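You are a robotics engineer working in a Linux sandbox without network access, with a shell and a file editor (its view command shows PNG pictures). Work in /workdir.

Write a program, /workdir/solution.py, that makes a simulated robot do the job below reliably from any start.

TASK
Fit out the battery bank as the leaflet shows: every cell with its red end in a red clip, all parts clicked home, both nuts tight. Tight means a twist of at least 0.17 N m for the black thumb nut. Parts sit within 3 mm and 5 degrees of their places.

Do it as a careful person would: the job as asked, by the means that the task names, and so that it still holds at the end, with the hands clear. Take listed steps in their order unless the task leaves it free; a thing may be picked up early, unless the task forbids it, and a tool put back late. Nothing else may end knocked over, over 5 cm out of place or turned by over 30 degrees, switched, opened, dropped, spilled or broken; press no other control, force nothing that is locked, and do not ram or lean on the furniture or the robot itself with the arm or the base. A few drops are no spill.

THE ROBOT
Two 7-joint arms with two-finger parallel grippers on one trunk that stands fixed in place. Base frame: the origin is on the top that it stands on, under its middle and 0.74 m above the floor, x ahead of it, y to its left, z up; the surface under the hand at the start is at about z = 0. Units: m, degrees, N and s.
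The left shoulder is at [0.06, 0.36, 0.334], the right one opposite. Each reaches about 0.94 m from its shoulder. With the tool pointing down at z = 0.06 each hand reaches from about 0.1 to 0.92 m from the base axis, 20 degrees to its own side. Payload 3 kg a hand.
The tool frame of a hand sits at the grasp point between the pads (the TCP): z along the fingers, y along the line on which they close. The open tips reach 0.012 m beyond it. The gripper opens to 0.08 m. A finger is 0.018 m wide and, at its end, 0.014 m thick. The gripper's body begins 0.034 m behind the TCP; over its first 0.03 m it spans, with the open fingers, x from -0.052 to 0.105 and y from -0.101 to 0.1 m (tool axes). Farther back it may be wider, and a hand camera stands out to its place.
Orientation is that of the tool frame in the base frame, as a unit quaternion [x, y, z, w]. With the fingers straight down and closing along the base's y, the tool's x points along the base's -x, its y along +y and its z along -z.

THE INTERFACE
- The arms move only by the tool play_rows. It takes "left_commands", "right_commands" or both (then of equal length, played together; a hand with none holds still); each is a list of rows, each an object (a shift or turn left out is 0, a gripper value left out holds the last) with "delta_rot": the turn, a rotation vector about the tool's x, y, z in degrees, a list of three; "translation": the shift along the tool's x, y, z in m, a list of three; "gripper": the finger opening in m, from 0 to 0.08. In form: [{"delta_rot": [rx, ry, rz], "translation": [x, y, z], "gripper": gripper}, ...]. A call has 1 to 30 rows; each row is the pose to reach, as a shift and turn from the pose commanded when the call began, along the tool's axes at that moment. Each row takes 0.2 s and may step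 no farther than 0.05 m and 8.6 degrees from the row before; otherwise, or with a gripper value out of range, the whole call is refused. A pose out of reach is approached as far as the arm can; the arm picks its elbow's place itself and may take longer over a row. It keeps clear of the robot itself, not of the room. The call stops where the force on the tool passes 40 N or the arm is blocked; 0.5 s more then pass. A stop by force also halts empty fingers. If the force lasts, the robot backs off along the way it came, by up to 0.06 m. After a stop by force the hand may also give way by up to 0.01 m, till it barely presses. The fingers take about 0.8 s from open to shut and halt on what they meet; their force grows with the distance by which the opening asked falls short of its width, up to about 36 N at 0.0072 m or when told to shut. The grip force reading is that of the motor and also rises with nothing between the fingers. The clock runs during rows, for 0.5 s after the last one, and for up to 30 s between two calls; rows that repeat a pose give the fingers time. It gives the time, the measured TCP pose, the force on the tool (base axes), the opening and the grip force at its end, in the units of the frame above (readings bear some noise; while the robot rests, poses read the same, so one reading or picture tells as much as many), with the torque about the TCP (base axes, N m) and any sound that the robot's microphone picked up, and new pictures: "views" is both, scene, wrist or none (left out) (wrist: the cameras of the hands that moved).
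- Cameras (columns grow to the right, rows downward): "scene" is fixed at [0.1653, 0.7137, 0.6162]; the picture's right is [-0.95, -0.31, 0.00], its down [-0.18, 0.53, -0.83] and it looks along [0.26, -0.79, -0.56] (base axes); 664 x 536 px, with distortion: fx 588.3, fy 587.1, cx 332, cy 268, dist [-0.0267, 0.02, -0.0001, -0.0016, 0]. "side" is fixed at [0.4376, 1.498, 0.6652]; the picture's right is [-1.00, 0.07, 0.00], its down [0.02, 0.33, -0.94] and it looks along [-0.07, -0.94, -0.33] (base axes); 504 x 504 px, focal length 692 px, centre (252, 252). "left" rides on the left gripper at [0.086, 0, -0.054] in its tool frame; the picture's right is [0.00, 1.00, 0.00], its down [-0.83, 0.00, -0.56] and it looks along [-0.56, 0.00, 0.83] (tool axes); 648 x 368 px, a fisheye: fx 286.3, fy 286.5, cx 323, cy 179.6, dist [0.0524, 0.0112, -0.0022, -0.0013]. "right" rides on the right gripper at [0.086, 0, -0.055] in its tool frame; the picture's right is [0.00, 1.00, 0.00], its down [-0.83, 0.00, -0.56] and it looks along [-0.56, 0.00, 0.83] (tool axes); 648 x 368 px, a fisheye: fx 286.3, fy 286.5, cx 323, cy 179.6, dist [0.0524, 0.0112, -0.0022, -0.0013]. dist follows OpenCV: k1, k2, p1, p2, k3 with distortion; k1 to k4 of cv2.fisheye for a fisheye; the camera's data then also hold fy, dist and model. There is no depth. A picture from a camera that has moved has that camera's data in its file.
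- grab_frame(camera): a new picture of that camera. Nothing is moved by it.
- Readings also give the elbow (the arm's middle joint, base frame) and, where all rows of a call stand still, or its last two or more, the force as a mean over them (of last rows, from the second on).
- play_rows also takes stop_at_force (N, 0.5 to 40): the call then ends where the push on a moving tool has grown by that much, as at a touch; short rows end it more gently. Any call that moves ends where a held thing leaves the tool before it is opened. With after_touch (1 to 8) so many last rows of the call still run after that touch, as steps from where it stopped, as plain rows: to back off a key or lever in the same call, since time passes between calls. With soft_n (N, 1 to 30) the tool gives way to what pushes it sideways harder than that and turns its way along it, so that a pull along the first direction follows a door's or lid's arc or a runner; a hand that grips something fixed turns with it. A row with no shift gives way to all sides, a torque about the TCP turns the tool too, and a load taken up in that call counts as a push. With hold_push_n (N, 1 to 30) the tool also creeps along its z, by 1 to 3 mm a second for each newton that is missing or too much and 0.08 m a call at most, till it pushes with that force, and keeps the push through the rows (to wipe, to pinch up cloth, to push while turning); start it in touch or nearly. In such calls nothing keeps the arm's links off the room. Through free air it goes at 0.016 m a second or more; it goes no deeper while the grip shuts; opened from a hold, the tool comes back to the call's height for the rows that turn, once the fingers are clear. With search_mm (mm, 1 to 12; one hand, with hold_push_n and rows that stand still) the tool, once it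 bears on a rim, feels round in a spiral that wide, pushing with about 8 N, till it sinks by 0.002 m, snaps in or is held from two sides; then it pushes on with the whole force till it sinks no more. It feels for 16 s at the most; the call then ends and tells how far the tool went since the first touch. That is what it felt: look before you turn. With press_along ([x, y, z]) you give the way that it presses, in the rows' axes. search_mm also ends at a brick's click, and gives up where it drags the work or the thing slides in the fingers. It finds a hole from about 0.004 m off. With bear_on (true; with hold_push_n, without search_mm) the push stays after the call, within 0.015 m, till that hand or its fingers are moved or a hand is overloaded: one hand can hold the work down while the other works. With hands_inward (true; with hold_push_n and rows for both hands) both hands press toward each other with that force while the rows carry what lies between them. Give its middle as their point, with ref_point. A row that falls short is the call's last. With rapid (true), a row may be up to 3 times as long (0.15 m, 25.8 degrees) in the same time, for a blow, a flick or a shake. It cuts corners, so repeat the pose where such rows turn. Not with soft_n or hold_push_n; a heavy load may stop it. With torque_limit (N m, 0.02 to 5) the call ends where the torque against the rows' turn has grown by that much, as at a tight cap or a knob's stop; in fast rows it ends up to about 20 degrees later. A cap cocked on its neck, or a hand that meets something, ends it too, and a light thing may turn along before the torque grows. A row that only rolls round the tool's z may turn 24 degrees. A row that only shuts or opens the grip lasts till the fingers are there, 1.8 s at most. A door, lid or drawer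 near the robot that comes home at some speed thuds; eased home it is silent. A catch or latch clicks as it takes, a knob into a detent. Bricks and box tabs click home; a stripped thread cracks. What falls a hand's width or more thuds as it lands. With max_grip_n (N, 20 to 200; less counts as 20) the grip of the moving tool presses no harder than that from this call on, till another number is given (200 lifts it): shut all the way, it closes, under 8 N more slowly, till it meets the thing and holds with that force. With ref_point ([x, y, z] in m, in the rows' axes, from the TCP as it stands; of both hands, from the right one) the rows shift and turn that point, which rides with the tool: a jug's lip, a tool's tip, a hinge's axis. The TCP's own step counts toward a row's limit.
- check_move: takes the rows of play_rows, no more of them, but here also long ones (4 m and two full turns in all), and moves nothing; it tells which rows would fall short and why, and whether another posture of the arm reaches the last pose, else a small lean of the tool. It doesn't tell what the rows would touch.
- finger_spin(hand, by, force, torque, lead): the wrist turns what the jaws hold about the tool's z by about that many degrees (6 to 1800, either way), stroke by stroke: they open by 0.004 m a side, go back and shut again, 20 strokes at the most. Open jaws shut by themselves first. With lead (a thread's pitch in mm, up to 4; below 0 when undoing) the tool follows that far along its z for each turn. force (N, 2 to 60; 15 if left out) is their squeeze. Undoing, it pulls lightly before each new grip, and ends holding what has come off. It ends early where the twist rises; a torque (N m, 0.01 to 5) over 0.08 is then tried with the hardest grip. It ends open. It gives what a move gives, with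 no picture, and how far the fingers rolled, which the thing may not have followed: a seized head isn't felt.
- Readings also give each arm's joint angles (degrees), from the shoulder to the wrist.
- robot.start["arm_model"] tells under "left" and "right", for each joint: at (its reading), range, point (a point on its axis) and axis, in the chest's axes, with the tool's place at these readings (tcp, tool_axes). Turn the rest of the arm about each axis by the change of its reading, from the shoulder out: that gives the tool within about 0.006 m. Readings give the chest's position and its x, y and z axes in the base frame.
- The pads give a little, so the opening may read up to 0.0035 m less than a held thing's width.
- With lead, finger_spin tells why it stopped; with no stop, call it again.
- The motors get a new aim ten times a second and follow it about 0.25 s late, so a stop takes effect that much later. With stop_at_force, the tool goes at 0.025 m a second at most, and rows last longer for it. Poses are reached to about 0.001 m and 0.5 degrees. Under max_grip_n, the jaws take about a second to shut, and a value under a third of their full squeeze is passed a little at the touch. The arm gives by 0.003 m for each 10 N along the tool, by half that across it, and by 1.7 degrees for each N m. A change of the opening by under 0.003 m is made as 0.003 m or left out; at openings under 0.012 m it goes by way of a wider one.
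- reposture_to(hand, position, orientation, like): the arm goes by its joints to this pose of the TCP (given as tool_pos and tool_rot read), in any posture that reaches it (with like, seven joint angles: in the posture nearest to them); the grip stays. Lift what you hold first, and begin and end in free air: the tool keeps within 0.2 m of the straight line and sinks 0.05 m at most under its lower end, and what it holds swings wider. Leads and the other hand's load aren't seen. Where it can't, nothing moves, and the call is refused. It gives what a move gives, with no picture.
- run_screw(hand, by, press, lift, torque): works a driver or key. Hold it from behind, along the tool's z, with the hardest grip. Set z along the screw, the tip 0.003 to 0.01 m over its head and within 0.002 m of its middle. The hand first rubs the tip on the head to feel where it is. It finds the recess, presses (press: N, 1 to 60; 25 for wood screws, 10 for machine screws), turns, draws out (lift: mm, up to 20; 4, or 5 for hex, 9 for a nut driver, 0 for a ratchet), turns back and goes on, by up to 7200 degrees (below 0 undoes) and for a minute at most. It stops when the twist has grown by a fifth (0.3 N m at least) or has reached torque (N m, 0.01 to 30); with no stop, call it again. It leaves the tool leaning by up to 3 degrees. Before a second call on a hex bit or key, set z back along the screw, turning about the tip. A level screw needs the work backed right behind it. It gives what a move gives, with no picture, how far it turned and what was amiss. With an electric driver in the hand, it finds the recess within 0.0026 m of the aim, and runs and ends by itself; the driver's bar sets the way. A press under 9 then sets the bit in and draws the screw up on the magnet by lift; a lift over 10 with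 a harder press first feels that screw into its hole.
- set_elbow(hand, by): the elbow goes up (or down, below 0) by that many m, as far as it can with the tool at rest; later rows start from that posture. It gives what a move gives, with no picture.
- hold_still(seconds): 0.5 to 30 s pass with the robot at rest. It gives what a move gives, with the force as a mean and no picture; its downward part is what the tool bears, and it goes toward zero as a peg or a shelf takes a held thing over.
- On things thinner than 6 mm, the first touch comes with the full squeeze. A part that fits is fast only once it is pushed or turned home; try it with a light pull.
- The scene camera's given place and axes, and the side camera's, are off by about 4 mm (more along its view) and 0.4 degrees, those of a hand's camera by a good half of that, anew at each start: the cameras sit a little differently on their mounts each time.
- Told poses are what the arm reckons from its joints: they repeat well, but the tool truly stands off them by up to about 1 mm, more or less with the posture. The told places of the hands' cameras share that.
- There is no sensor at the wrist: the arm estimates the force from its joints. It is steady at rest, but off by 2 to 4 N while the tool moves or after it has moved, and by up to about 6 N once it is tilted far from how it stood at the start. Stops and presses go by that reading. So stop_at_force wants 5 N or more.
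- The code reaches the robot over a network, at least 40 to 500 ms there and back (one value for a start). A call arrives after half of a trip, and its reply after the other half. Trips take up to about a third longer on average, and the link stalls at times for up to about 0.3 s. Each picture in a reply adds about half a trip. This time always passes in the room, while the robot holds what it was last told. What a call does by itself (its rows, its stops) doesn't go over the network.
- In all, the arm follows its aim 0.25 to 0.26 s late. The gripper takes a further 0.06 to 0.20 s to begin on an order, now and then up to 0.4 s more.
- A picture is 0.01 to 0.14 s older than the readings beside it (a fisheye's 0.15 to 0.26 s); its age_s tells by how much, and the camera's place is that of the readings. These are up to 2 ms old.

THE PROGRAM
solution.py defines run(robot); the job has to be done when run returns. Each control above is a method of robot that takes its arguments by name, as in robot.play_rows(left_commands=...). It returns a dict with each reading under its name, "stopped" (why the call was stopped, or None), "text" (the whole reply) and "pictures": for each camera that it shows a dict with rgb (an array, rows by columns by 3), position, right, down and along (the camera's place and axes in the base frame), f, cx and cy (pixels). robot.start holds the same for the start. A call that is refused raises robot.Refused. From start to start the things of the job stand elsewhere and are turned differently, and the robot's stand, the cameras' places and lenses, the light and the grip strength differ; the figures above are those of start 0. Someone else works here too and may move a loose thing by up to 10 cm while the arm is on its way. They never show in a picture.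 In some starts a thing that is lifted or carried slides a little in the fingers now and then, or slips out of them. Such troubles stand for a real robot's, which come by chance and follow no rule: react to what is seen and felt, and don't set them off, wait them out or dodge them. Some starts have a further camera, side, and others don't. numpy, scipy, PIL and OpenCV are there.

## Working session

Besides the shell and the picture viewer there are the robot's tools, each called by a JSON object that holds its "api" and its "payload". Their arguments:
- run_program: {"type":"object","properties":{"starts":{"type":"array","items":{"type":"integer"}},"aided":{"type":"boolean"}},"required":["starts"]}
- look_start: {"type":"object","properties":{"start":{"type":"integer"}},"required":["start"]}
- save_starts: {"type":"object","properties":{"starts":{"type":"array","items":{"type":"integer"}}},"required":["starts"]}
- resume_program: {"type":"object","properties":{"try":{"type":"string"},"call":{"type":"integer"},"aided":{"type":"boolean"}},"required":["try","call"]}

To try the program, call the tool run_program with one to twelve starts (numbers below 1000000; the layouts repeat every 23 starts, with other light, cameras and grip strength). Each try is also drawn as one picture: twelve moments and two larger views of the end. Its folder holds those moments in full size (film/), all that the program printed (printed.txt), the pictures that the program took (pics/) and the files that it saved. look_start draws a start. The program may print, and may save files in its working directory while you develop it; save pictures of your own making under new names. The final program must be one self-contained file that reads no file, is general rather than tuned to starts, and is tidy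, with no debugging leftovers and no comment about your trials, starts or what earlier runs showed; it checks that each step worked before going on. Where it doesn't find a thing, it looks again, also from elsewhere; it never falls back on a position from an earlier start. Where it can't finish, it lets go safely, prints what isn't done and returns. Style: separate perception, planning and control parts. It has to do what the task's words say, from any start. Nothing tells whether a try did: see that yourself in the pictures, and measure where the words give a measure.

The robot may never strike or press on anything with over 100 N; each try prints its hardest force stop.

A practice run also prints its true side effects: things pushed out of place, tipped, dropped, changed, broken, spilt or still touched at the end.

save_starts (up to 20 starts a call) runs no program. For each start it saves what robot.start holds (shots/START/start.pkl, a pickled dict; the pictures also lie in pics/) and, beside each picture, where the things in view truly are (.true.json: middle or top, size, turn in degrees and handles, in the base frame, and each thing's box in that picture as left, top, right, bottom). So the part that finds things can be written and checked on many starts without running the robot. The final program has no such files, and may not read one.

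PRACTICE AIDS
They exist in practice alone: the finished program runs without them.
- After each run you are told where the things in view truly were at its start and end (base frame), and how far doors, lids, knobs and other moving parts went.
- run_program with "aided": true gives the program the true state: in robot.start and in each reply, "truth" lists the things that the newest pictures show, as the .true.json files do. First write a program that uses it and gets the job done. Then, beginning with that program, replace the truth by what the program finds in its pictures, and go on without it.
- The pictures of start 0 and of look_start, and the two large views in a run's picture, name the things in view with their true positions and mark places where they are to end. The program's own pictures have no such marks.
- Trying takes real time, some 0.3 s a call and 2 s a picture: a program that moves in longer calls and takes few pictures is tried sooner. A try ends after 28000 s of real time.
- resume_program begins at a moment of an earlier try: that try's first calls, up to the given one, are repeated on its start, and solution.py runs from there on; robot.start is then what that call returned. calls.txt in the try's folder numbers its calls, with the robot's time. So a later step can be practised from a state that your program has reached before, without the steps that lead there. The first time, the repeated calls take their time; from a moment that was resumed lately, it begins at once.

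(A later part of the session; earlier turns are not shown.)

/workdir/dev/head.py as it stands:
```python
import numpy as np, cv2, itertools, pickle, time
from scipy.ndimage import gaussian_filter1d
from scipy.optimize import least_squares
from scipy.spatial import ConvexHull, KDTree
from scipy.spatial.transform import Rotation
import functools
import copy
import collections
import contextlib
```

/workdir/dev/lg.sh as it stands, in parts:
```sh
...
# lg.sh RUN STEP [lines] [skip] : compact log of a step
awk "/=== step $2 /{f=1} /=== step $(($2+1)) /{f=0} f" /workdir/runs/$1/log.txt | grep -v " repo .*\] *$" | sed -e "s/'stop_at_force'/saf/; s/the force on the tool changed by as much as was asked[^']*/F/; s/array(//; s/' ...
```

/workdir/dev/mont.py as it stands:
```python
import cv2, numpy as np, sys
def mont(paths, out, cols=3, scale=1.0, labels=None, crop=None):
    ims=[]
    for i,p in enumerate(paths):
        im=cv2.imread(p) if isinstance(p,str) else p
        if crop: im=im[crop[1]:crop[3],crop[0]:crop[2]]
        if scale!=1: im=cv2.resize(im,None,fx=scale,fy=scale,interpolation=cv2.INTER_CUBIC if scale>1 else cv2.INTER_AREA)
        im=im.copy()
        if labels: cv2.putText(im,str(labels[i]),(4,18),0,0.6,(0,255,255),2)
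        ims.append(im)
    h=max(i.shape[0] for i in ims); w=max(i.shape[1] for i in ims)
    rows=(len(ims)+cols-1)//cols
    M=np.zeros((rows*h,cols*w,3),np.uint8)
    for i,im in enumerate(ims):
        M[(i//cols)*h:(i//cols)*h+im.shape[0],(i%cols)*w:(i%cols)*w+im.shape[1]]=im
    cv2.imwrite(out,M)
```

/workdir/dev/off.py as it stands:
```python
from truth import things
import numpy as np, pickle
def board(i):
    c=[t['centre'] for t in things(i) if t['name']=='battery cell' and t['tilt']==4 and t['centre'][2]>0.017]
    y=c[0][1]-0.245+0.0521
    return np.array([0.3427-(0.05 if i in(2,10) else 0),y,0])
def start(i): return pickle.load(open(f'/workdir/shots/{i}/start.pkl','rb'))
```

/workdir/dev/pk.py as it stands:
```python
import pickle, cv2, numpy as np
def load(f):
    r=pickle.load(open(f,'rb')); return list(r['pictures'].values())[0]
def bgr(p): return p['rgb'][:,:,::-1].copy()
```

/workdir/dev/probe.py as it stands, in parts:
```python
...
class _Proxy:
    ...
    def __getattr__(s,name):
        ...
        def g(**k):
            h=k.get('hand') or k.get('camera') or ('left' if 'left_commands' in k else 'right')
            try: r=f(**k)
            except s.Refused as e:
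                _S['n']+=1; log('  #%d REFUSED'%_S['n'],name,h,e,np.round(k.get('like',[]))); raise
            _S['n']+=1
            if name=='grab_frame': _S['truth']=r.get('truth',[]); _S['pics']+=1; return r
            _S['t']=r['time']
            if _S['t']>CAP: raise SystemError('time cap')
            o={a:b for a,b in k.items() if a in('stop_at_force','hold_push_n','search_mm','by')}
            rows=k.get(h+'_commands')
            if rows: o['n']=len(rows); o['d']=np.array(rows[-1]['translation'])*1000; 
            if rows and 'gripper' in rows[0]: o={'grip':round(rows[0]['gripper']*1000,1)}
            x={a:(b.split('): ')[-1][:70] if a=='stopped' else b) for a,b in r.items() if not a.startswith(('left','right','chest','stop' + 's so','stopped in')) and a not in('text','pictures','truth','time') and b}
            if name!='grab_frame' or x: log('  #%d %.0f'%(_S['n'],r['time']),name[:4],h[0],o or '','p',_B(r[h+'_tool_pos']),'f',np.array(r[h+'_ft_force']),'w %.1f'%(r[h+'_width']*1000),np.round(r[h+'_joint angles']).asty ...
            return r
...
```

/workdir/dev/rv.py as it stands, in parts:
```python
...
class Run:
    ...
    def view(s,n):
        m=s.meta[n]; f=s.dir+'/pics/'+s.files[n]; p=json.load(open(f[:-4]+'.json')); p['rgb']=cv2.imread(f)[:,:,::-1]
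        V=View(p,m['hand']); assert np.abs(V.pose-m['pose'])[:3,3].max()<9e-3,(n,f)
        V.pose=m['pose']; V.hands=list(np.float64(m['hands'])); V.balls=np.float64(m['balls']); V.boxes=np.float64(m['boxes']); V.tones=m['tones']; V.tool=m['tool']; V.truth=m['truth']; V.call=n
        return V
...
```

View /workdir/shots/4/pics/000_scene.png

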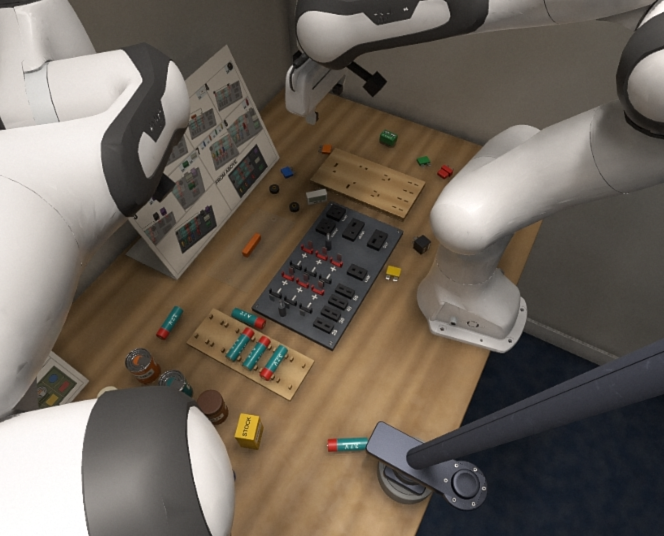

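```bash
cd /workdir; awk "/=== step 13 /{f=1} /=== step 14 /{f=0} f" runs/027_start27/log.txt | grep -v "^plan .* None" | sed -e "s/'stop_at_force'/saf/; s/the force on the tool changed by as much as was asked[^']*/F/; s/array(//; s/'//g; s/  */ /g; s/\[ /[/g; s/np.float64//g" | grep -v "repo .*\] *$" | cut -c1-260 | head -90
```

```text
=== step 13 yellow fuse call 595 t 1722
inspect yellow fuse [-151.8 -112.6 4.8] -> yellow fuse [-150.1 -112.2 4.4] cr 1.28 lead 632 flat 1 err [0. -0.2 -0.5] tilt 90/90 6.1s view 607
drag (right, (9.0), (0.08), [12., 19., -9., 165., 154., -4., 20.]), array([-12.3, -33.8, 0. ])) 11.4s
 #608 1772 play r {grip: 80.0} p [-100.8 -29.3 104.7] f [1.4 0.4 -2.8] w 80.0 
last look yellow fuse view 613 [-1. 0.7 0.2] q 0.77 err [-1. 0.5 -0.3] tilt 90/90
 #614 1785 play r {saf: 7, n: 5, d: [-7.9, -30.3, 21.8])} p [-147.7 -168.8 33.8] f [0.2 0.5 -0.5] w 80.0 
 #615 1787 play r {n: 3, d: [6.7, 25.3, -19.6])} p [-134.4 -190.4 53.7] f [0.9 0.1 -0.5] w 80.0 
TROUBLE the right hand did not come to rest on the yellow fuse 
 #616 1789 play r {saf: 15, n: 5, d: [-4.2, 2.1, -29.6])} p [-134.6 -190.3 84.1] f [0.6 -0.6 -1.1] w 80.0 
inspect yellow fuse [-150.1 -112.2 4.4] -> yellow fuse [-150.6 -112. 4.4] cr 1.08 lead 628 flat 1 err [-0.5 0. -0.5] tilt 90/90 3.1s view 624
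drag (right, (9.0), (0.08), [-17., 15., 34., 168., 154., 1., 56.]), array([-9.6, 26.3, 0. ])) 11.8s
last look yellow fuse view 630 [-1.2 0. 0.3] q 0.69 err [-1.7 0.1 -0.2] tilt 90/90
 #631 1839 play r {saf: 7, n: 5, d: [-28.8, 10.9, 23.9])} p [-133. -63.8 38.1] f [-0.4 -0.4 0.2] w 80.0 
 #632 1840 play r {n: 3, d: [19.8, -8.4, -19.5])} p [-111.6 -62.8 57.4] f [-1.3 -1.7 -0.2] w 80.0 
TROUBLE the right hand did not come to rest on the yellow fuse 
 #633 1842 play r {saf: 15, n: 5, d: [-2.1, -4.2, -29.6])} p [-111.8 -62.3 75. ] f [-0.2 -1. -1.5] w 80.0 
inspect yellow fuse [-150.6 -112. 4.4] -> yellow fuse [-149.8 -112.1 4.4] cr 1.28 lead 632 flat 1 err [0.3 -0. -0.5] tilt 90/90 3.4s view 642
drag (right, (17.0), (0.08), [-51., 24., 57., 166., 140., -5., -104.]), array([0., 140., 0.])) 10.5s
last look yellow fuse view 648 [-0.5 -0.4 0. ] q 0.89 err [-0.3 -0.5 -0.5] tilt 90/90
 #649 1895 play r {saf: 7, n: 5, d: [-4.9, -35.1, 15.3])} p [-117.9 -61.2 42.3] f [-1.1 0.1 0.3] w 80.0 
 #650 1896 play r {n: 3, d: [4. , 26.5, -13.4])} p [-106.1 -41.6 61.6] f [-1.1 -0.4 -1.4] w 80.0 
TROUBLE the right hand did not come to rest on the yellow fuse 
 #651 1898 play r {saf: 15, n: 5, d: [6.2, 5.9, -28.7])} p [-106. -41.3 91.3] f [-0.4 -0.6 0. ] w 80.0 
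inspect yellow fuse [-149.8 -112.1 4.4] -> yellow fuse [-150.5 -112.2 4.4] cr 1.32 lead 608 flat 1 err [-0.4 -0.2 -0.5] tilt 90/90 3.4s view 659
drag (right, (11.0), (0.08), [31., 20., -21., 166., 156., -3., 21.]), array([-11.5, -131.5, 0. ])) 10.1s
last look yellow fuse view 667 [-0.6 -0.1 0.2] q 0.74 err [-1. -0.3 -0.3] tilt 90/90
 #668 1953 play r {saf: 7, n: 5, d: [-18.5, 18.2, 28.4])} p [-144.2 -164.6 34.3] f [0.4 0. -0.6] w 80.0 
 #669 1955 play r {saf: 6, n: 6, d: [1.5, -2. , 10.5])} p [-143.8 -164.3 29.3] f [1. 0.8 -1.4] w 80.0 {stopped: F}
 #670 1958 play r {saf: 25, n: 27, d: [-25.5, 74.2, 15.9])} p [-145.1 -167.9 29.1] f [1.3 1. 3.2] w 80.0 
 #671 1960 play r {n: 5, d: [17.7, -17. , -33.5])} p [-129. -141.7 56. ] f [-0.3 0.4 -1.9] w 80.0 
inspect yellow fuse [-150.8 -115.9 4.4] -> yellow fuse [-151.4 -115.6 4.4] cr 1.22 lead 576 flat 1 err [-0.3 -0.6 -0.5] tilt 90/90 3.7s view 681
drag (right, (6.0), (0.08), [13., 18., -14., 166., 156., -0., 21.]), array([-11.5, -131.5, 0. ])) 9.7s
last look yellow fuse view 690 [-1.2 0.4 0.2] q 0.69 err [-1.5 -0.2 -0.3] tilt 90/90
 #691 2017 play r {saf: 7, n: 5, d: [-16. , 23.7, 25.9])} p [-134.8 -148.2 47.1] f [0.4 0.5 -1.1] w 80.0 
 #692 2018 play r {n: 1, d: [1.8, -5.1, -6.8])} p [-133.4 -142.8 53.7] f [0.1 0.8 -2.4] w 80.0 
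TROUBLE the right hand did not come to rest on the yellow fuse 
 #693 2020 play r {saf: 15, n: 5, d: [-2.2, 2. , -29.9])} p [-133.3 -142.8 83.4] f [-0.8 -0.3 -0.7] w 80.0 
inspect yellow fuse [-151.4 -115.6 4.4] -> yellow fuse [-151.3 -115.6 4.4] cr 1.03 lead 598 flat 1 err [-0.2 -0.6 -0.5] tilt 90/90 3.4s view 702
drag (right, (11.0), (0.08), [29., 20., -21., 166., 153., -3., 24.]), array([-15. , -171.3, 0. ])) 11.6s
last look yellow fuse view 708 [-1.1 0.2 0.1] q 0.71 err [-1.3 -0.4 -0.4] tilt 90/90
 #709 2072 play r {saf: 7, n: 5, d: [-17.2, 18.5, 28.8])} p [-147.7 -174.7 33.6] f [1.5 0.6 -0.2] w 80.0 
 #710 2074 play r {saf: 6, n: 6, d: [1. , -1.8, 9.9])} p [-147.7 -173.8 29. ] f [0. 0.7 1.2] w 80.0 {stopped: F}
 #711 2077 play r {saf: 25, n: 27, d: [-22.3, 75.3, 15.6])} p [-147.9 -174.3 28.5] f [0.1 2.1 6.1] w 80.0 
 #712 2079 play r {n: 6, d: [15.9, -18.3, -33.6])} p [-132.7 -148.5 55.4] f [0.8 0. -2. ] w 80.0 
inspect yellow fuse [-151.4 -116.1 4.4] -> yellow fuse [-151.7 -116.6 4.4] cr 1.18 lead 637 flat 1 err [0.4 0.4 -0.5] tilt 90/90 2.7s view 720
drag (right, (11.0), (0.08), [31., 21., -21., 165., 154., -3., 20.]), array([-11.5, -131.5, 0. ])) 7.3s
last look yellow fuse view 725 [-1.2 0.5 0.3] q 0.74 err [-0.8 0.9 -0.2] tilt 90/90
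 #726 2124 play r {saf: 7, n: 5, d: [-4.7, -32.8, 19.2])} p [-136.9 -167.4 34.9] f [-0.1 0.4 -0.9] w 80.0 
 #727 2126 play r {saf: 6, n: 7, d: [1.4, -1.5, 11.1])} p [-137.1 -167.2 29.5] f [-0.2 0.1 -0.1] w 80.0 {stopped: F}
 #728 2129 play r {saf: 25, n: 27, d: [-29. , 72.8, 16.1])} p [-138.3 -184.1 28.7] f [-0.1 1.4 4.5] w 80.0 
 #729 2130 play r {n: 6, d: [2.6, 32.6, -25.4])} p [-138.3 -184.1 28.7] f [-0.2 1.5 4.4] w 80.0 
inspect yellow fuse [-153.2 -133.5 4.4] -> yellow fuse [-151.9 -134.9 4.4] cr 1.24 lead 610 flat 1 err [0.2 0.2 -0.5] tilt 90/90 3.1s view 740
drag (right, (9.0), (0.08), [6., 16., -34., 167., -156., 0., -49.]), array([-16.1, -22.9, 0. ])) 10.8s
last look yellow fuse view 746 [-1. 0.6 0.3] q 0.37 err [-0.8 0.8 -0.2] tilt 90/90
 #747 2186 play r {saf: 7, n: 5, d: [-29.6, -2.2, 24.8])} p [-153.5 -190.6 34.1] f [1.5 -0.9 -0.3] w 80.0 
 #748 2188 play r {saf: 6, n: 7, d: [0.3, -1.4, 10.9])} p [-154. -190.5 30.2] f [-0.1 0.3 0. ] w 80.0 
 #749 2190 play r {n: 4, d: [28.1, 3. , -28.8])} p [-146.8 -191.3 36.7] f [0. -1. -0.1] w 80.0 
TROUBLE the right hand did not come to rest on the yellow fuse 
 #750 2192 play r {saf: 15, n: 5, d: [-2. , 4.1, -29.6])} p [-146.3 -190.4 55.3] f [0.2 -0.1 -2. ] w 80.0 
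inspect yellow fuse [-151.9 -134.9 4.4] -> yellow fuse [-152.4 -135.2 4.4] cr 1.00 lead 537 flat 1 err [-0.3 -0.2 -0.5] tilt 90/90 3.8s view 762
drag (right, (18.0), (0.08), [45., 24., -29., 166., 154., -5., 40.]), array([-0., -212., 0.])) 4.5s
last look yellow fuse view 766 [-0.2 0.4 0. ] q 0.73 err [-0.5 0.3 -0.5] tilt 90/90
 #767 2236 play r {saf: 7, n: 5, d: [-11.2, -32.9, 15.9])} p [-148.3 -183.1 43.9] f [1.1 -0.9 -2.1] w 80.0 
 #768 2238 play r {n: 3, d: [9.9, 28.8, -14.7])} p [-134.3 -206.3 64.1] f [1.4 1. -1.8] w 80.0 
TROUBLE the right hand did not come to rest on the yellow fuse 
 #769 2240 play r {saf: 15, n: 5, d: [-4.2, 8.1, -28.6])} p [-133.1 -206.1 94.6] f [1.3 1.3 -0.7] w 80.0 
inspect yellow fuse [-152.4 -135.2 4.4] -> yellow fuse [-151.8 -135.3 4.4] cr 1.11 lead 595 flat 1 err [0.3 -0.2 -0.5] tilt 90/90 3.3s view 779
drag (right, (11.0), (0.08), [27., 21., -24., 164., 154., -3., -168.]), array([-54.9, -204.8, 0. ])) 6.1s
last look yellow fuse view 785 [-0.2 1. 0.1] q 0.82 err [0.1 0.8 -0.4] tilt 90/90
 #786 2282 play r {saf: 7, n: 5, d: [3.4, 32.9, 18.9])} p [-133.3 -190.8 34.7] f [1. 0.4 -0.7] w 80.0 
 #787 2284 play r {saf: 6, n: 7, d: [-1.4, 2. , 11. ])} p [-133.6 -190.5 29.2] f [-0.1 -0.1 1.3] w 80.0 {stopped: F}
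 #788 2288 play r {saf: 25, n: 27, d: [42.2, -65.9, 16.9])} p [-139.9 -214. 28.4] f [0.6 1.3 4.1] w 80.0 
 #789 2289 play r {n: 6, d: [-2.6, -32.8, -25.5])} p [-140. -214.4 29.2] f [0.8 -1.1 0. ] w 80.0 
 #790 2291 repo r p [-94.8 -235. 44.6] f [0.7 -0.7 0.1] w 80.0 [22 15 -28 164 132 -1 -154] {stopped: the force on the tool passed its limit at 40 N (the readings are from , stopped (right hand): the force on the tool passed its limit at 40 N (the readings are 
 #791 2292 repo r p [-95.5 -234.9 44.8] f [-0.6 -0.9 -0.9] w 80.0 [24 15 -31 164 134 0 -156] {stopped: the force on the tool passed its limit at 40 N (the readings are from , stopped (right hand): the force on the tool passed its limit at 40 N (the readings ar
inspect yellow fuse [-158.1 -158.8 4.4] -> yellow fuse [-158. -158.6 4.4] cr 1.28 lead 589 flat 1 err [0.1 -0.5 -0.5] tilt 90/90 3.3s view 801
drag (right, (4.0), (0.08), [1., 16., -18., 166., 156., 3., 0.]), array([-6.6, -75.7, 0. ])) 3.7s
last look yellow fuse view 804 [-0.5 -0. -0. ] q 0.81 err [-0.4 -0.6 -0.5] tilt 90/90
 #805 2331 play r {saf: 7, n: 7, d: [-0.4, 0.3, 44.9])} p [-145.4 -211.7 66.7] f [-1.4 0.3 0.1] w 80.0 
 #806 2332 play r {n: 1, d: [-0.4, -0. , -7.8])} p [-145.6 -210.9 74.1] f [-1.9 -0.3 -1.9] w 80.0 
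TROUBLE the right hand did not come to rest on the yellow fuse 
 #807 2334 play r {saf: 15, n: 5, d: [0. , 2.1, -29.9])} p [-145.1 -210.4 104.5] f [0.1 -0.5 -1.7] w 80.0 
inspect yellow fuse [-158. -158.6 4.4] -> yellow fuse [-158.3 -158.3 4.4] cr 1.25 lead 517 flat 1 err [-0.2 -0.3 -0.5] tilt 90/90 3.5s view 819
drag (right, (6.0), (0.08), [-3., 14., -16., 167., 157., 7., -189.]), array([-11.5, -131.5, 0. ])) 4.3s
last look yellow fuse view 823 [0.4 0.6 0. ] q 0.81 err [0.2 0.3 -0.4] tilt 90/90
 #824 2383 play r {saf: 7, n: 5, d: [31. , 8.6, 20.3])} p [-137.2 -210.9 29.8] f [-0.7 -1.4 0.1] w 80.0 
 #825 2385 play r {saf: 6, n: 6, d: [-0.3, 0.4, 10.6])} p [-136. -210.4 25.3] f [-0.1 -1.3 1. ] w 80.0 {stopped: F}
 #826 2390 play r {saf: 25, n: 27, d: [25.6, -75.6, 5.4])} p [-140.8 -249.9 24.4] f [-0.8 -0.8 -0.4] w 80.0 {stopped: the force on the tool passed its limit at 40 N (the readings are from }
 #827 2396 play r {saf: 25, n: 26, d: [24.1, -76.2, 3.6])} p [-146.8 -329.3 24.8] f [0.2 1.1 5.4] w 80.0 
 #828 2399 play r {saf: 25, n: 10, d: [3.9, -11.6, 0.5])} p [-147.8 -340.7 24.9] f [0.1 1.3 6.5] w 80.0 
```

```bash
cd /workdir; cat src/40_kinematics.py; grep -l check_move dev/*.py; grep -h -i -m3 "check_move" runs/*/calls.txt | head -5
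```

```text
# ======================================================================================
# Planning: the arm and its clearance
# ======================================================================================

def spin(axis, angles):
    """Rotation matrices about the x (0) or z (2) axis for an array of angles in degrees."""
    a = np.radians(angles)
    i, j = (axis + 1) % 3, (axis + 2) % 3
    R = np.zeros(np.shape(a) + (3, 3))
    R[..., axis, axis] = 1
    R[..., i, i] = R[..., j, j] = np.cos(a)
    R[..., j, i] = np.sin(a)
    R[..., i, j] = -R[..., j, i]
    return R


# The posture in which an idle arm waits.
READY = np.array([0.0, -45, 0, 135, 0, 90, 0])


class ArmModel:
    """Kinematics and bulk of one arm. The left arm is the mirror image of the right one."""

    # Per joint: offset, twist and rise (modified Denavit-Hartenberg), sign and zero of the reading.
    JOINTS = np.array([(0, 0, 0, 1, 0), (0, -90, 0, 1, 0), (0, 90, 0.316, 1, 0), (0.0825, 90, 0, -1, 0),
                       (-0.0825, -90, 0.384, 1, 0), (0, 90, 0, -1, 180), (0.088, 90, 0, 1, 45)])
    OFFSETS = np.array([turn(EX, lean) @ shift(offset, 0, rise) for offset, lean, rise in JOINTS[:, :3]])
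    SIGNS, ZEROS = JOINTS[:, 3], JOINTS[:, 4]
    TOOL = shift(z=0.207) @ turn(EZ, 135)
    # The sixth joint's reading at which the hand's flange comes too near the forearm.
    WRIST_FOLD = -13
    # Balls that enclose the links: link, x, y, z, radius (mm). Link 0 is the foot.
    BALLS = np.array([
        (0, 6, 0, -287, 65), (0, 5, 0, -242, 66), (0, 6, 0, -217, 64), (0, -70, 0, -290, 72),
        (1, 0, 0, -180, 62), (1, 0, 0, -135, 62), (1, 0, -22, -95, 60), (1, 0, -50, -50, 58),
        (1, 0, -72, 0, 59), (1, 0, -25, 0, 60),
        (2, 0, 0, 25, 60), (2, 0, 0, 72, 59), (2, 0, -50, 50, 58), (2, 0, -95, 22, 60),
        (2, 0, -135, 0, 60), (2, 0, -178, 0, 60),
        (3, 0, 0, -100, 60), (3, 10, 10, -58, 60), (3, 48, 38, -25, 58), (3, 82, 58, 0, 57),
        (3, 82, 20, 0, 58),
        (4, 0, 0, 20, 58), (4, 0, 0, 58, 57), (4, -35, 25, 38, 58), (4, -72, 58, 10, 60),
        (4, -82, 100, 0, 60),
        (5, 0, 0, -240, 58), (5, 0, 12, -200, 58), (5, 0, 50, -160, 44), (5, 0, 75, -122, 36),
        (5, 0, 87, -85, 34), (5, 0, 88, -48, 40), (5, 0, 82, 0, 50), (5, 0, 40, 0, 52),
        (6, 0, 0, 0, 52), (6, 45, 10, 5, 52), (6, 88, 42, 0, 50), (6, 88, 0, 0, 50),
        (6, 88, -35, 0, 48),
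        (7, 0, 0, 75, 48), (7, 45, 45, 85, 34)], float)
    LINK = BALLS[:, 0].astype(int)
    RADIUS = BALLS[:, 4] * MM
    BALL_PLACES = (np.eye(8)[LINK, :, None] * np.c_[BALLS[:, 1:4] * MM, np.ones(len(BALLS))][:, None]).reshape(-1, 32).T

    def __init__(self, start, hand):
        model = start["arm_model"][hand]
        self.limits = np.array(model["range"], float)
        self.limits[5, 0] = max(self.limits[5, 0], self.WRIST_FOLD)
        self.shoulder = np.array(start["chest position"]) + model["point"][0]
        self.mirror = np.array([1.0, -1.0 if hand == "left" else 1.0, 1.0])
        self.base, self.tip = frame(self.shoulder, np.diag(self.mirror)), self.TOOL @ frame(rotation=np.diag(self.mirror))

    def links(self, joints):
        """The frames (n, 8, 4, 4) of the foot and the links for rows of joint angles; the left arm's are left-handed."""
        turns = np.zeros((len(joints), 7, 4, 4))
        turns[..., :3, :3], turns[..., 3, 3] = spin(2, self.SIGNS * joints + self.ZEROS), 1
        steps, frames = self.OFFSETS @ turns, np.empty((len(joints), 8, 4, 4))
        frames[:, 0] = self.base
        for k in range(7):
            frames[:, k + 1] = frames[:, k] @ steps[:, k]
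        return frames

    def forward(self, joints):
        """Tool frames (n, 4, 4) and ball centres (n, m, 3) for rows of joint angles."""
        frames = self.links(np.atleast_2d(joints))
        balls = frames[:, :, :3].swapaxes(1, 2).reshape(-1, 32) @ self.BALL_PLACES
        return frames[:, 7] @ self.tip, balls.reshape(len(frames), 3, len(self.LINK)).swapaxes(1, 2)

    def tool(self, joints):
        return self.forward(joints)[0][0]

    def spare(self, joints):
        """Degrees left to the nearest joint limit."""
        return np.minimum(joints - self.limits[:, 0], self.limits[:, 1] - joints).min(-1)

    def postures(self, tool, step=3.0, spare=3.0):
        """All postures that reach a tool frame, solved in closed form for a range of wrist rolls."""
        mirrored = frame((tool[:3, 3] - self.shoulder) * self.mirror,
                         tool[:3, :3] * np.outer(self.mirror, self.mirror)) @ inv(self.TOOL)
        q7 = np.arange(self.limits[6, 0] + spare, self.limits[6, 1] - spare, step)
        R = mirrored[:3, :3] @ spin(2, -(q7 + 45))
        wrist = mirrored[:3, 3] - self.JOINTS[6][0] * R[:, :, 0]
        R6 = R @ spin(0, -90)
        upper, lower = complex(-0.0825, -0.316), complex(-0.0825, 0.384)
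        cosine = (abs(upper) ** 2 + abs(lower) ** 2 - (wrist ** 2).sum(1)) / (2 * abs(upper * lower))
        q4 = np.degrees(np.angle(lower / upper) % (2 * np.pi) - np.arccos(np.clip(cosine, -1, 1)))
        back = upper * np.exp(1j * np.radians(q4)) - lower
        seen = -np.einsum("nij,ni->nj", R6, wrist)
        sine = seen[:, 2] / (back.real + 1e-12)
        good = np.tile((abs(cosine) < 1) & (abs(sine) < 1), 2)
        q5 = np.degrees(np.arcsin(np.clip(sine, -1, 1)))
        q5 = np.r_[q5, 180 - q5][good]
        q4, q7, back, seen, R6 = (np.concatenate([v, v])[good] for v in (q4, q7, back, seen, R6))
        t6 = np.degrees(np.arctan2(back.imag, back.real * np.cos(np.radians(q5)))
                        - np.arctan2(seen[:, 1], seen[:, 0]))
        R3 = R6 @ spin(2, -t6) @ spin(0, -90) @ spin(2, -q5) @ spin(0, 90) @ spin(2, q4) @ spin(0, -90)
        q1 = np.degrees(np.arctan2(R3[:, 1, 2], R3[:, 0, 2]))
        q2 = np.degrees(np.arccos(np.clip(R3[:, 2, 2], -1, 1)))
        q3 = np.degrees(np.arctan2(R3[:, 2, 1], -R3[:, 2, 0]))
        joints = np.r_[np.c_[q1, q2, q3, q4, q5, 180 - t6, q7],
                       np.c_[q1 + 180, -q2, q3 + 180, q4, q5, 180 - t6, q7]]
        joints = (joints - self.limits[:, 0]) % 360 + self.limits[:, 0]
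        return joints[self.spare(joints) >= spare]

    def follow(self, postures, tools):
        """For each posture: the joints along a row of tool frames, moving as little as can be, and whether they get there."""
        paths, arrived = [], np.ones(len(postures), bool)
        for tool in tools:
            for _ in range(6):
                frames = self.links(postures)
                tips = frames[:, 7] @ self.tip
                turns = tool[:3, :3] @ tips[:, :3, :3].swapaxes(1, 2)
                errors = np.c_[tool[:3, 3] - tips[:, :3, 3], (turns - turns.swapaxes(1, 2))[:, [2, 0, 1], [1, 2, 0]] / 2]
                there = np.abs(errors).max(1) < 3e-4
                if there[arrived].all():
                    break
                axes = frames[:, 1:, :3, 2] * (self.SIGNS * self.mirror[1])[:, None]
                slopes = np.concatenate([np.cross(axes, tips[:, None, :3, 3] - frames[:, 1:, :3, 3]), axes], 2)
                steps = slopes @ np.linalg.solve(slopes.swapaxes(1, 2) @ slopes + 1e-9 * np.eye(6), errors[..., None])
                postures = postures + np.clip(np.degrees(steps[..., 0]), -15, 15)
            arrived &= there
            paths.append(postures)
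        return np.stack(paths, 1), arrived


dev/e4.py
83 110.3 s check_move
84 110.6 s check_move
85 110.9 s check_move
5 10.2 s check_move
6 10.5 s check_move
```

```bash
cd /workdir; cat dev/probe.py; grep -n "check_move" -A6 dev/e4.py | head -30; grep -h "would" -m4 runs/01*/printed.txt | cut -c1-400 | head
```

```text
# ---- practice tracer ----
import sys, traceback
np.set_printoptions(precision=1, suppress=True, linewidth=200)
_LOG=open('log.txt','w',buffering=1); _S=dict(n=0,t=0,truth=[],crew=None,pics=0); _REC=[]; _VIEWS={}
def log(*a): print(*a,file=_LOG)
def _B(p):
    b=_S['crew'].bench; return (apply(inv(b.board),p) if b else np.array(p))*1000
class _Proxy:
    def __init__(s,r): s.r=r; s.start=r.start; s.Refused=r.Refused
    def __getattr__(s,name):
        f=getattr(s.r,name)
        def g(**k):
            h=k.get('hand') or k.get('camera') or ('left' if 'left_commands' in k else 'right')
            try: r=f(**k)
            except s.Refused as e:
                _S['n']+=1; log('  #%d REFUSED'%_S['n'],name,h,e,np.round(k.get('like',[]))); raise
            _S['n']+=1
            if name=='grab_frame': _S['truth']=r.get('truth',[]); _S['pics']+=1; return r
            _S['t']=r['time']
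            if _S['t']>CAP: raise SystemError('time cap')
            o={a:b for a,b in k.items() if a in('stop_at_force','hold_push_n','search_mm','by')}
            rows=k.get(h+'_commands')
            if rows: o['n']=len(rows); o['d']=np.array(rows[-1]['translation'])*1000; 
            if rows and 'gripper' in rows[0]: o={'grip':round(rows[0]['gripper']*1000,1)}
            x={a:(b.split('): ')[-1][:70] if a=='stopped' else b) for a,b in r.items() if not a.startswith(('left','right','chest','stop' + 's so','stopped in')) and a not in('text','pictures','truth','time') and b}
            if name!='grab_frame' or x: log('  #%d %.0f'%(_S['n'],r['time']),name[:4],h[0],o or '','p',_B(r[h+'_tool_pos']),'f',np.array(r[h+'_ft_force']),'w %.1f'%(r[h+'_width']*1000),np.round(r[h+'_joint angles']).astype(int) if name[:4] in('repo','fing') or _S.get('step') in (7,8) else '',x or '')
            return r
        return g
def _wrap(owner,name,after):
    f=owner[name] if isinstance(owner,dict) else getattr(owner,name)
    def g(*a,**k):
        t=time.process_time(); r=f(*a,**k); after(r,time.process_time()-t,*a); return r
    if isinstance(owner,dict): owner[name]=g
    else: setattr(owner,name,g)
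_NAMES={'cell':'battery cell','cover':'cell cover','nut':'black thumb nut'}
def _err(kind,pose):
    lo=np.min([s.low for s in kind.shape.solids],0); hi=np.max([s.high for s in kind.shape.solids],0); c=apply(pose,(lo+hi)/2)
    m=[t for t in _S['truth'] if t['name']==_NAMES.get(kind.name,kind.name)]
    if not m: return ''
    t=min(m,key=lambda t:np.linalg.norm(c-t['centre']))
    return 'err %s tilt %.0f/%d'%((c-t['centre'])*1000,np.degrees(np.arccos(np.clip(pose[2,2],-1,1))),t['tilt'])
def _tw(T): return untwist(T)*[1000,1000,1000,57.3,57.3,57.3]
def _look(v,t,crew,arm):
    _S['view']=v; v.call=_S['n']; _VIEWS[v.call]=v_meta=dict(hand=v.hand,pose=v.pose,told=None,hands=np.float32(v.hands),balls=np.float32(v.balls),boxes=np.float32(v.boxes),tones=v.tones,tool=arm.pose,truth=_S['truth'])
_wrap(Crew,'look',_look)
def _insp(r,t,f,thing):
    log('inspect',thing.kind.name,_B(thing.spot),'->',r and '%s %s cr %.2f lead %.0f flat %d %s'%(r.kind.name,_B(r.spot),r.credence,r.lead,r.flat,_err(r.kind,r.pose)),'%.1fs'%t,'view',max(_VIEWS))
_wrap(Finder,'inspect',_insp)
def _ident(r,t,b,colour,spot,views,thorough,*a):
    if thorough: _REC.append(('identify',colour,spot,[v.call for v in views],r and (r.kind.name,r.pose)))
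_wrap(Bench,'identify',_ident)
def _held(r,t,kind,view,tool,grasp,rnd):
    r,q=r; _REC.append(('held',kind.name,view.call,tool,grasp,r)); log('held',kind.name,'view',view.call,_tw(inv(tool)@r@grasp),'q %.2f'%q,_err(kind,r),'%.1fs'%t)
_wrap(globals(),'fit_held',_held)
def _sock(r,t,view,shape,place,hiding): log('socket',r*1000)
_wrap(globals(),'socket_shift',_sock)
def _shifted(r,t,view,shape,pose,spread):
    kind=next((k for k,_ in STEPS if k.shape is shape),None)
    if kind: _REC.append(('last',kind.name,view.call,pose,r[0])); log('last look',kind.name,'view',view.call,(r[0]-pose)[:3,3]*1000,'q %.2f'%r[1],_err(kind,r[0]))
_wrap(globals(),'fit_shifted',_shifted)
def _plan(r,t,p,starts,*a):
    log('plan',p.kind.name,len(starts),r[0] and [(h.hand[0],round(h.width*1000),h.opening and round(h.opening*1000),h.tool is not None and round(float(lean_of(h.tool)))) for h in r[0]],'%.1fs'%t)
_wrap(Planner,'plan',_plan)
def _drag(r,t,p,thing,*a): log('drag',r and (r[0].hand,lean_of(r[0].tool).round(),r[0].opening,r[0].path[-1].round(),r[1]*1000),'%.1fs'%t)
_wrap(globals(),'drag_of',_drag)
def _anew(r,t,*a):
    if not r: log('taking anew: none')
_wrap(Planner,'taking_anew',_anew)
_SEEN={}
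def _inpl(r,t,view,kind,place):
    if view.call in _SEEN: return
    _SEEN[view.call]=r; pose,(seen,)=refine([view],kind.shape,place,(4,3,2,1.5),near_pose(place,[0.002]*3+[0.05]*3),slack=SLACK)
    _REC.append(('seen',kind.name,view.call,place,pose)); log('confirm',kind.name,'view',view.call,r,_tw(inv(place)@pose),'q %.2f'%agreement(view,kind.shape,seen),_err(kind,place))
_wrap(globals(),'shows_in_place',_inpl)
def _state(tag):
    c=_S['crew']; b=c.bench
    _REC.append(('state',tag,_S['n'],dict(board=b.board,leaflet=b.leaflet,cal={h:(np.eye(4),np.zeros(3),a.mount) for h,a in c.arms.items()},joints={h:a.joints for h,a in c.arms.items()},
        loose=[(t.kind.name,t.pose,t.credence,t.inspected) for t in b.loose],seated=[(t.kind.name,t.pose) for t in b.seated])))
    pickle.dump((_VIEWS,_REC),open('rec.pkl','wb'))
def _bear(r,t,f):
    log('bearings',f.bench.board[:3,3]*1000,'%.0fs'%t,[(x.kind.name,tuple(_B(x.spot).round().astype(int).tolist()),round(float(x.credence),1)) for x in f.bench.loose])
_wrap(Finder,'take_bearings',_bear)
_init=Crew.__init__
def _ci(s,r): _S['crew']=s; _init(s,r)
Crew.__init__=_ci
_see=Fitter.see_through; _OUT=[]
def _st(f):
    k=_S['step']=_S.get('step',-1)+1
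    if k not in DO: return
    log('=== step',k,f.kind.name,'call',_S['n'],'t %.0f'%_S['t']); _state(k); t0=_S['t']
    try: _see(f)
    except Exception as e:
        if not GO_ON or isinstance(e,SystemError): raise
        if not isinstance(e,(Trouble,Impasse)): traceback.print_exc(limit=-2,file=sys.stdout); log(traceback.format_exc())
        print(e); _OUT.append('%d:FAIL'%k)
        for a in f.crew.arms.values():
            if a.part: a.grip(0.06); a.part=a.hold=None
    else: _OUT.append('%d:%.0f'%(k,_S['t']-t0))
Fitter.see_through=_st
_rec=Fitter.recover
def _rc(f,e): log('TROUBLE',e,'' if isinstance(e,Trouble) else ''.join(traceback.format_exception(e))); _state('trouble'); _rec(f,e)
Fitter.recover=_rc
_run=run
def run(robot):
    try: _run(_Proxy(robot))
    except Exception: traceback.print_exc(limit=-3,file=sys.stdout); log(traceback.format_exc())
    if _S['crew'].bench: _state('end')
    print(' '.join(_OUT),'| t %.0f pics %d cpu %.0f'%(_S['t'],_S['pics'],time.process_time()))
22:                r=robot.check_move(**{hand+'_commands':[{"translation": as_list(s[:3]), "delta_rot": as_list(np.degrees(s[3:]))} for s in steps]})
23-                out.append(('check',hand,arm.joints,crew.other(arm).joints,arm.pose,st,arm.width,r['text']))
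24-            pickle.dump(out,open('out.pkl','wb'))
25-    for o in out[:12:3]: print(o[-1])
right hand would fall short: row 8, 9, 10, 11, 12, 13, 14, 15, 16, 17, 18, 19, 20, 21, 22, 23, 24, 25, 26, 27, 28, 29, 30 (row 8: the arm would meet the robot's body; short by 0.006 m and 1.0 degrees; no clear posture reaches the last pose from here)
right hand would fall short: row 9, 10, 11, 12, 13, 14, 15, 16, 17, 18, 19, 20, 21, 22, 23, 24, 25, 26, 27, 28, 29, 30 (row 9: the arm would meet the robot's body; short by 0.005 m and 0.0 degrees; no clear posture reaches the last pose from here)
right hand would fall short: row 6, 7, 8, 9, 10, 11, 12, 13, 14, 15, 16, 17, 18, 19, 20, 21, 22, 23, 24, 25, 26, 27, 28, 29, 30 (row 6: the arm would meet the robot's body; short by 0.005 m and 1.0 degrees; no clear posture reaches the last pose from here)
right hand would fall short: row 2, 3, 4, 5, 6, 7, 8, 9, 10, 11, 12, 13, 14, 15, 16, 17, 18, 19, 20, 21, 22, 23, 24, 25, 26, 27, 28, 29, 30 (row 2: the arm would meet the robot's body; short by 0.004 m and 0.0 degrees; no clear posture reaches the last pose from here)
right hand would fall short: row 3, 4, 5, 6, 7, 8, 9, 10, 11, 12, 13, 14, 15, 16, 17, 18, 19, 20, 21, 22, 23, 24, 25, 26, 27, 28, 29, 30 (row 3: the arm would meet the robot's body; short by 0.007 m and 1.0 degrees; no clear posture reaches the last pose from here)
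right hand would fall short: row 2, 3, 4, 5, 6, 7, 8, 9, 10, 11, 12, 13, 14, 15, 16, 17, 18, 19, 20, 21, 22, 23, 24, 25, 26, 27, 28, 29, 30 (row 2: the arm would meet the robot's body; short by 0.005 m and 0.0 degrees; no clear posture reaches the last pose from here)
```

```bash
cd /workdir/dev; cat ld.py | head -40; cat feas.py; cat /tmp/feas3.txt | cut -c1-330 | head -30
```

```text
import glob,sys
sys.path.insert(0,'/workdir/dev')
exec(open('/workdir/dev/head.py').read())
for _f in sorted(glob.glob('/workdir/src/[1-8]*.py')): exec(compile(open(_f).read(),_f,'exec'))
from off import board as true_board, start as load_start
from truth import things
from mont import mont
from pk import load as loadpic, bgr
np.set_printoptions(precision=4,suppress=True,linewidth=200)
def data(i):
    return pickle.load(open(sorted(glob.glob(f'/workdir/runs/*_start{i}/data.pkl'))[-1],'rb'))
def raw_views(i):
    d=data(i); out=[]
    for v in d['views']:
        V=View(v['picture']); V.hand=v['hand']; V.tag=v['tag']; V.joints=v['joints']; out.append(V)
    return d,out
def cal_views(i):
    d,vs=raw_views(i); board,hands=pickle.load(open(f'/workdir/dev/cal/{i}.pkl','rb'))
    for V in vs: V.pose=moved(V.pose@hands[V.hand][0],hands[V.hand][1])
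    return d,vs,board
KINDS={k.name:k for k,_ in STEPS}; KINDS.update({'battery cell':CELL,'cell cover':COVER,'black thumb nut':NUT})
_M={h:ArmModel(load_start(0),h) for h in HANDS}
def dress(V,B,leaf=None):
    boxes=BOARD.boxes(B); tones=[GREY]*len(boxes)
    f=FITTINGS.boxes(B); boxes+=f; tones+=[WOODEN]*len(f)
    f=[box_mm(B,*z) for z in KEEP_OUT]+POLE+foot_boxes(_M['left'])+foot_boxes(_M['right'])
    if leaf is not None: f+=surroundings(B,leaf)[-1:]
    balls=[]
    for h,(q,w,T) in V.joints.items():
        f+=list(placed(hand_boxes(w+0),T[None])[0]); balls.append(np.c_[_M[h].forward(q)[1][0],ArmModel.RADIUS][:-2 if h==V.hand else None])
    V.boxes=np.array(boxes+f); V.tones=np.array(tones+[MOTLEY]*len(f)); V.balls=np.concatenate(balls); V.cache={}
    return V
def true_centre(kind,pose):
    lo=np.min([s.low for s in kind.shape.solids],0); hi=np.max([s.high for s in kind.shape.solids],0)
    return apply(pose,(lo+hi)/2)

def bench_boxes(b,l): return BOARD.boxes(b)+FITTINGS.boxes(b)+surroundings(b,l)
def dress2(V,bench):
    boxes,tones=bench.scenery(); f=[]; balls=[]
    for h,(q,w,T) in V.joints.items():
from ld import *
def world(i):
    B=pickle.load(open(f'cal/{i}.pkl','rb'))[0]; bench=make_bench(i,B); P=pickle.load(open(f'cal/q{i}.pkl','rb'))
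    for n,T in P.items(): bench.loose.append(Thing(KINDS[n],T))
    S=pickle.load(open(f'cal/s{i}.pkl','rb'))
    for t in data(i)['truth']:
        k=KINDS[t['name']]; c=np.array(t['centre']); a=np.radians(t['yaw']); d=np.array([np.cos(a),np.sin(a),0])
        if k is COVER: bench.loose.append(Thing(k,aimed(c*[1,1,0],EZ,d)))
        if k is CELL:
            c[2]=0.0176 if c[2]>0.015 else 0.0106
            m=[T for n,T,cr in S if n=='cell' and np.linalg.norm(T[:3,3]-c)<0.012]
            if m and m[0][:3,1]@d>0: d=-d
            bench.loose.append(Thing(k,aimed(c,EZ,-d+(0 if not m or abs(m[0][2,1])<0.1 else EZ*m[0][2,1]))))
    for n,T,cr in S:
        if n=='nut' and cr>0.5: bench.loose.append(Thing(NUT,frame(apply(T,NUT.middle)*[1,1,0])))
    return bench
def rest(P,holds,meet):
    s=holds[0].hand[0]; lean=lean_of(holds[0].tool)
    for _ in range(4):
        if not meet: return s+'%d/%d'%(lean,lean_of(holds[-1].tool))
        s+=holds[1].hand[0]; P.misses.clear(); holds,meet=P.plan([Hold(holds[1].hand,holds[1].grasp,holds[1].width)],True)
        if not holds: break
    return s+'BAD'
def study(i,only=None):
    bench=world(i); out=[]; base=_M['right'].shoulder
    for n,(kind,pl) in enumerate(STEPS):
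        if only and n not in only: bench.loose=[x for x in bench.loose if x is not next((l for l in bench.loose if l.kind is kind),None)]; bench.seated.append(Thing(kind,bench.board@shift(*np.array(pl)*MM))); continue
        place=bench.board@shift(*np.array(pl)*MM); p0=place; place=reachable_pose(_M,bench.obstacles(),kind,place); out+=['LEAN']*(place is not p0); mine=[l for l in bench.loose if l.kind is kind]
        t0=time.time(); res='NONE'; l=None
        for l in mine:
            P=Planner(_M,bench.obstacles(l),{h:READY for h in HANDS},kind,place)
            pk=P.picks(l.pose); holds,meet=P.plan(pk)
            if holds: res=rest(P,holds,meet); break
        else:
          if mine:
            res='<%d'%(np.linalg.norm((l.spot-base)[:2])*1000)
            for _ in range(4):
                P=Planner(_M,bench.obstacles(l),{h:READY for h in HANDS},kind,place); rnd=np.random.default_rng(_)
                if not any(map(P.reached_seats,HANDS)): res+=' NOSEAT'; break
                h=next(filter(P.reaches,P.picks(l.pose)),None); d=rest_for(P,h,bench.board,rnd) if h else drag_of(P,l,rnd)
                if not d: res+=' XXX(p%d @%s)'%(len(pk),(apply(inv(bench.board),l.spot)[:2]*1000).round().astype(int)); break
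                if h: l.pose=d.tool@inv(d.grasp); res+=' stage%s'%(apply(inv(bench.board),l.spot)[:2]*1000).round().astype(int)
                else: d,st=d; l.pose=moved(l.pose,st); res+=' %s%d%s:%d'%(d.hand[0],lean_of(d.tool).round(),'o' if d.opening else '',np.linalg.norm(st)*1000)
                P=Planner(_M,bench.obstacles(l),{h:READY for h in HANDS},kind,place); holds,meet=P.plan(P.picks(l.pose))
                if holds: res+=' '+rest(P,holds,meet); break
            else: res+=' XXX'
            res+='>'
        bench.loose=[x for x in bench.loose if x is not l]; bench.seated.append(Thing(kind,place))
        if res[0]=='<' or res=='NONE' or len(res.rstrip('0123456789/'))>3 or time.time()-t0>12: out.append('%s:%s%s'%(kind.name[:2]+kind.name.split()[-1][:1],res,'[%.0f]'%(time.time()-t0) if time.time()-t0>5 else ''))
    print(i,' '.join(out),flush=True)
from ld import _M
if __name__=='__main__':
    for i in map(int,sys.argv[1:]): study(i)
0 
1 isl:<147 r0:100 rl37/0>[11]
2 yef:<305 r8:28 rlr0/30>[7] grf:<348 r0:92 rlr30/0>[9]
3 nun:NONE grf:<115 r41o:211 rl14/0>[15]
4 cec:<372 r45:20 lr45/0>[13] yef:<131 r6o:108 lrl0/0>[22] blf:<511 stage[ 229 -426] rlr0/15>[13]
5 grf:<305 l4o:36 rl29/14>[9]
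6 
7 blr:rlr30/0[17] pur:<136 r39:211 rl15/29>[9]
8 nun:<599 r34o:108 r0/0>[10] blr:<169 r4:100 rlr30/0>[10]
9 yef:<486 stage[227 247] lrl0/0>[10] orf:<133 r41o:212 rlr0/15>[12]
10 grf:<204 stage[163 125] lrl14/15>[8] LEAN
11 cec:<649 r6:212 l0/0>[14] yef:<249 l4:140 lrl10/0>[18] blf:<399 r4:100 rl29/14>[5]
12 orf:<114 r52o:76 rl29/14>[14] blf:<231 r0:84 rl15/0>[10] isl:<445 r0:76 rl7/0>
13 blr:<212 r4:44 rlr15/0>[22] orf:<157 r4:84 rl14/0>[11]
14 orf:<507 r0:84 rlr15/15>[11]
15 blr:<151 l6o:139 rl14/0>[11] yef:<311 stage[ 153 -179] lr14/0>[11] orf:<144 l14:132 lr30/14>[12]
16 orf:<119 r46o:123 rl14/0>[10]
17 pur:<154 r4:211 rlr0/0>[9] yef:<524 r0:27 stage[179 180] lrl0/0>[13]
18 yef:<131 r6o:212 lrl0/0>[13]
19 pur:<141 r45:196 rl14/0>[13] blf:<385 r8:92 rl15/0>[10]
20 
21 yef:<125 r36o:212 rl14/0>[14] grf:<481 r0:20 rl14/0>
22 blr:<151 r6:60 rlr45/0>[19] grf:<123 r54o:164 lr14/0>[12] blf:<224 r0:92 rl14/0>[10]
```

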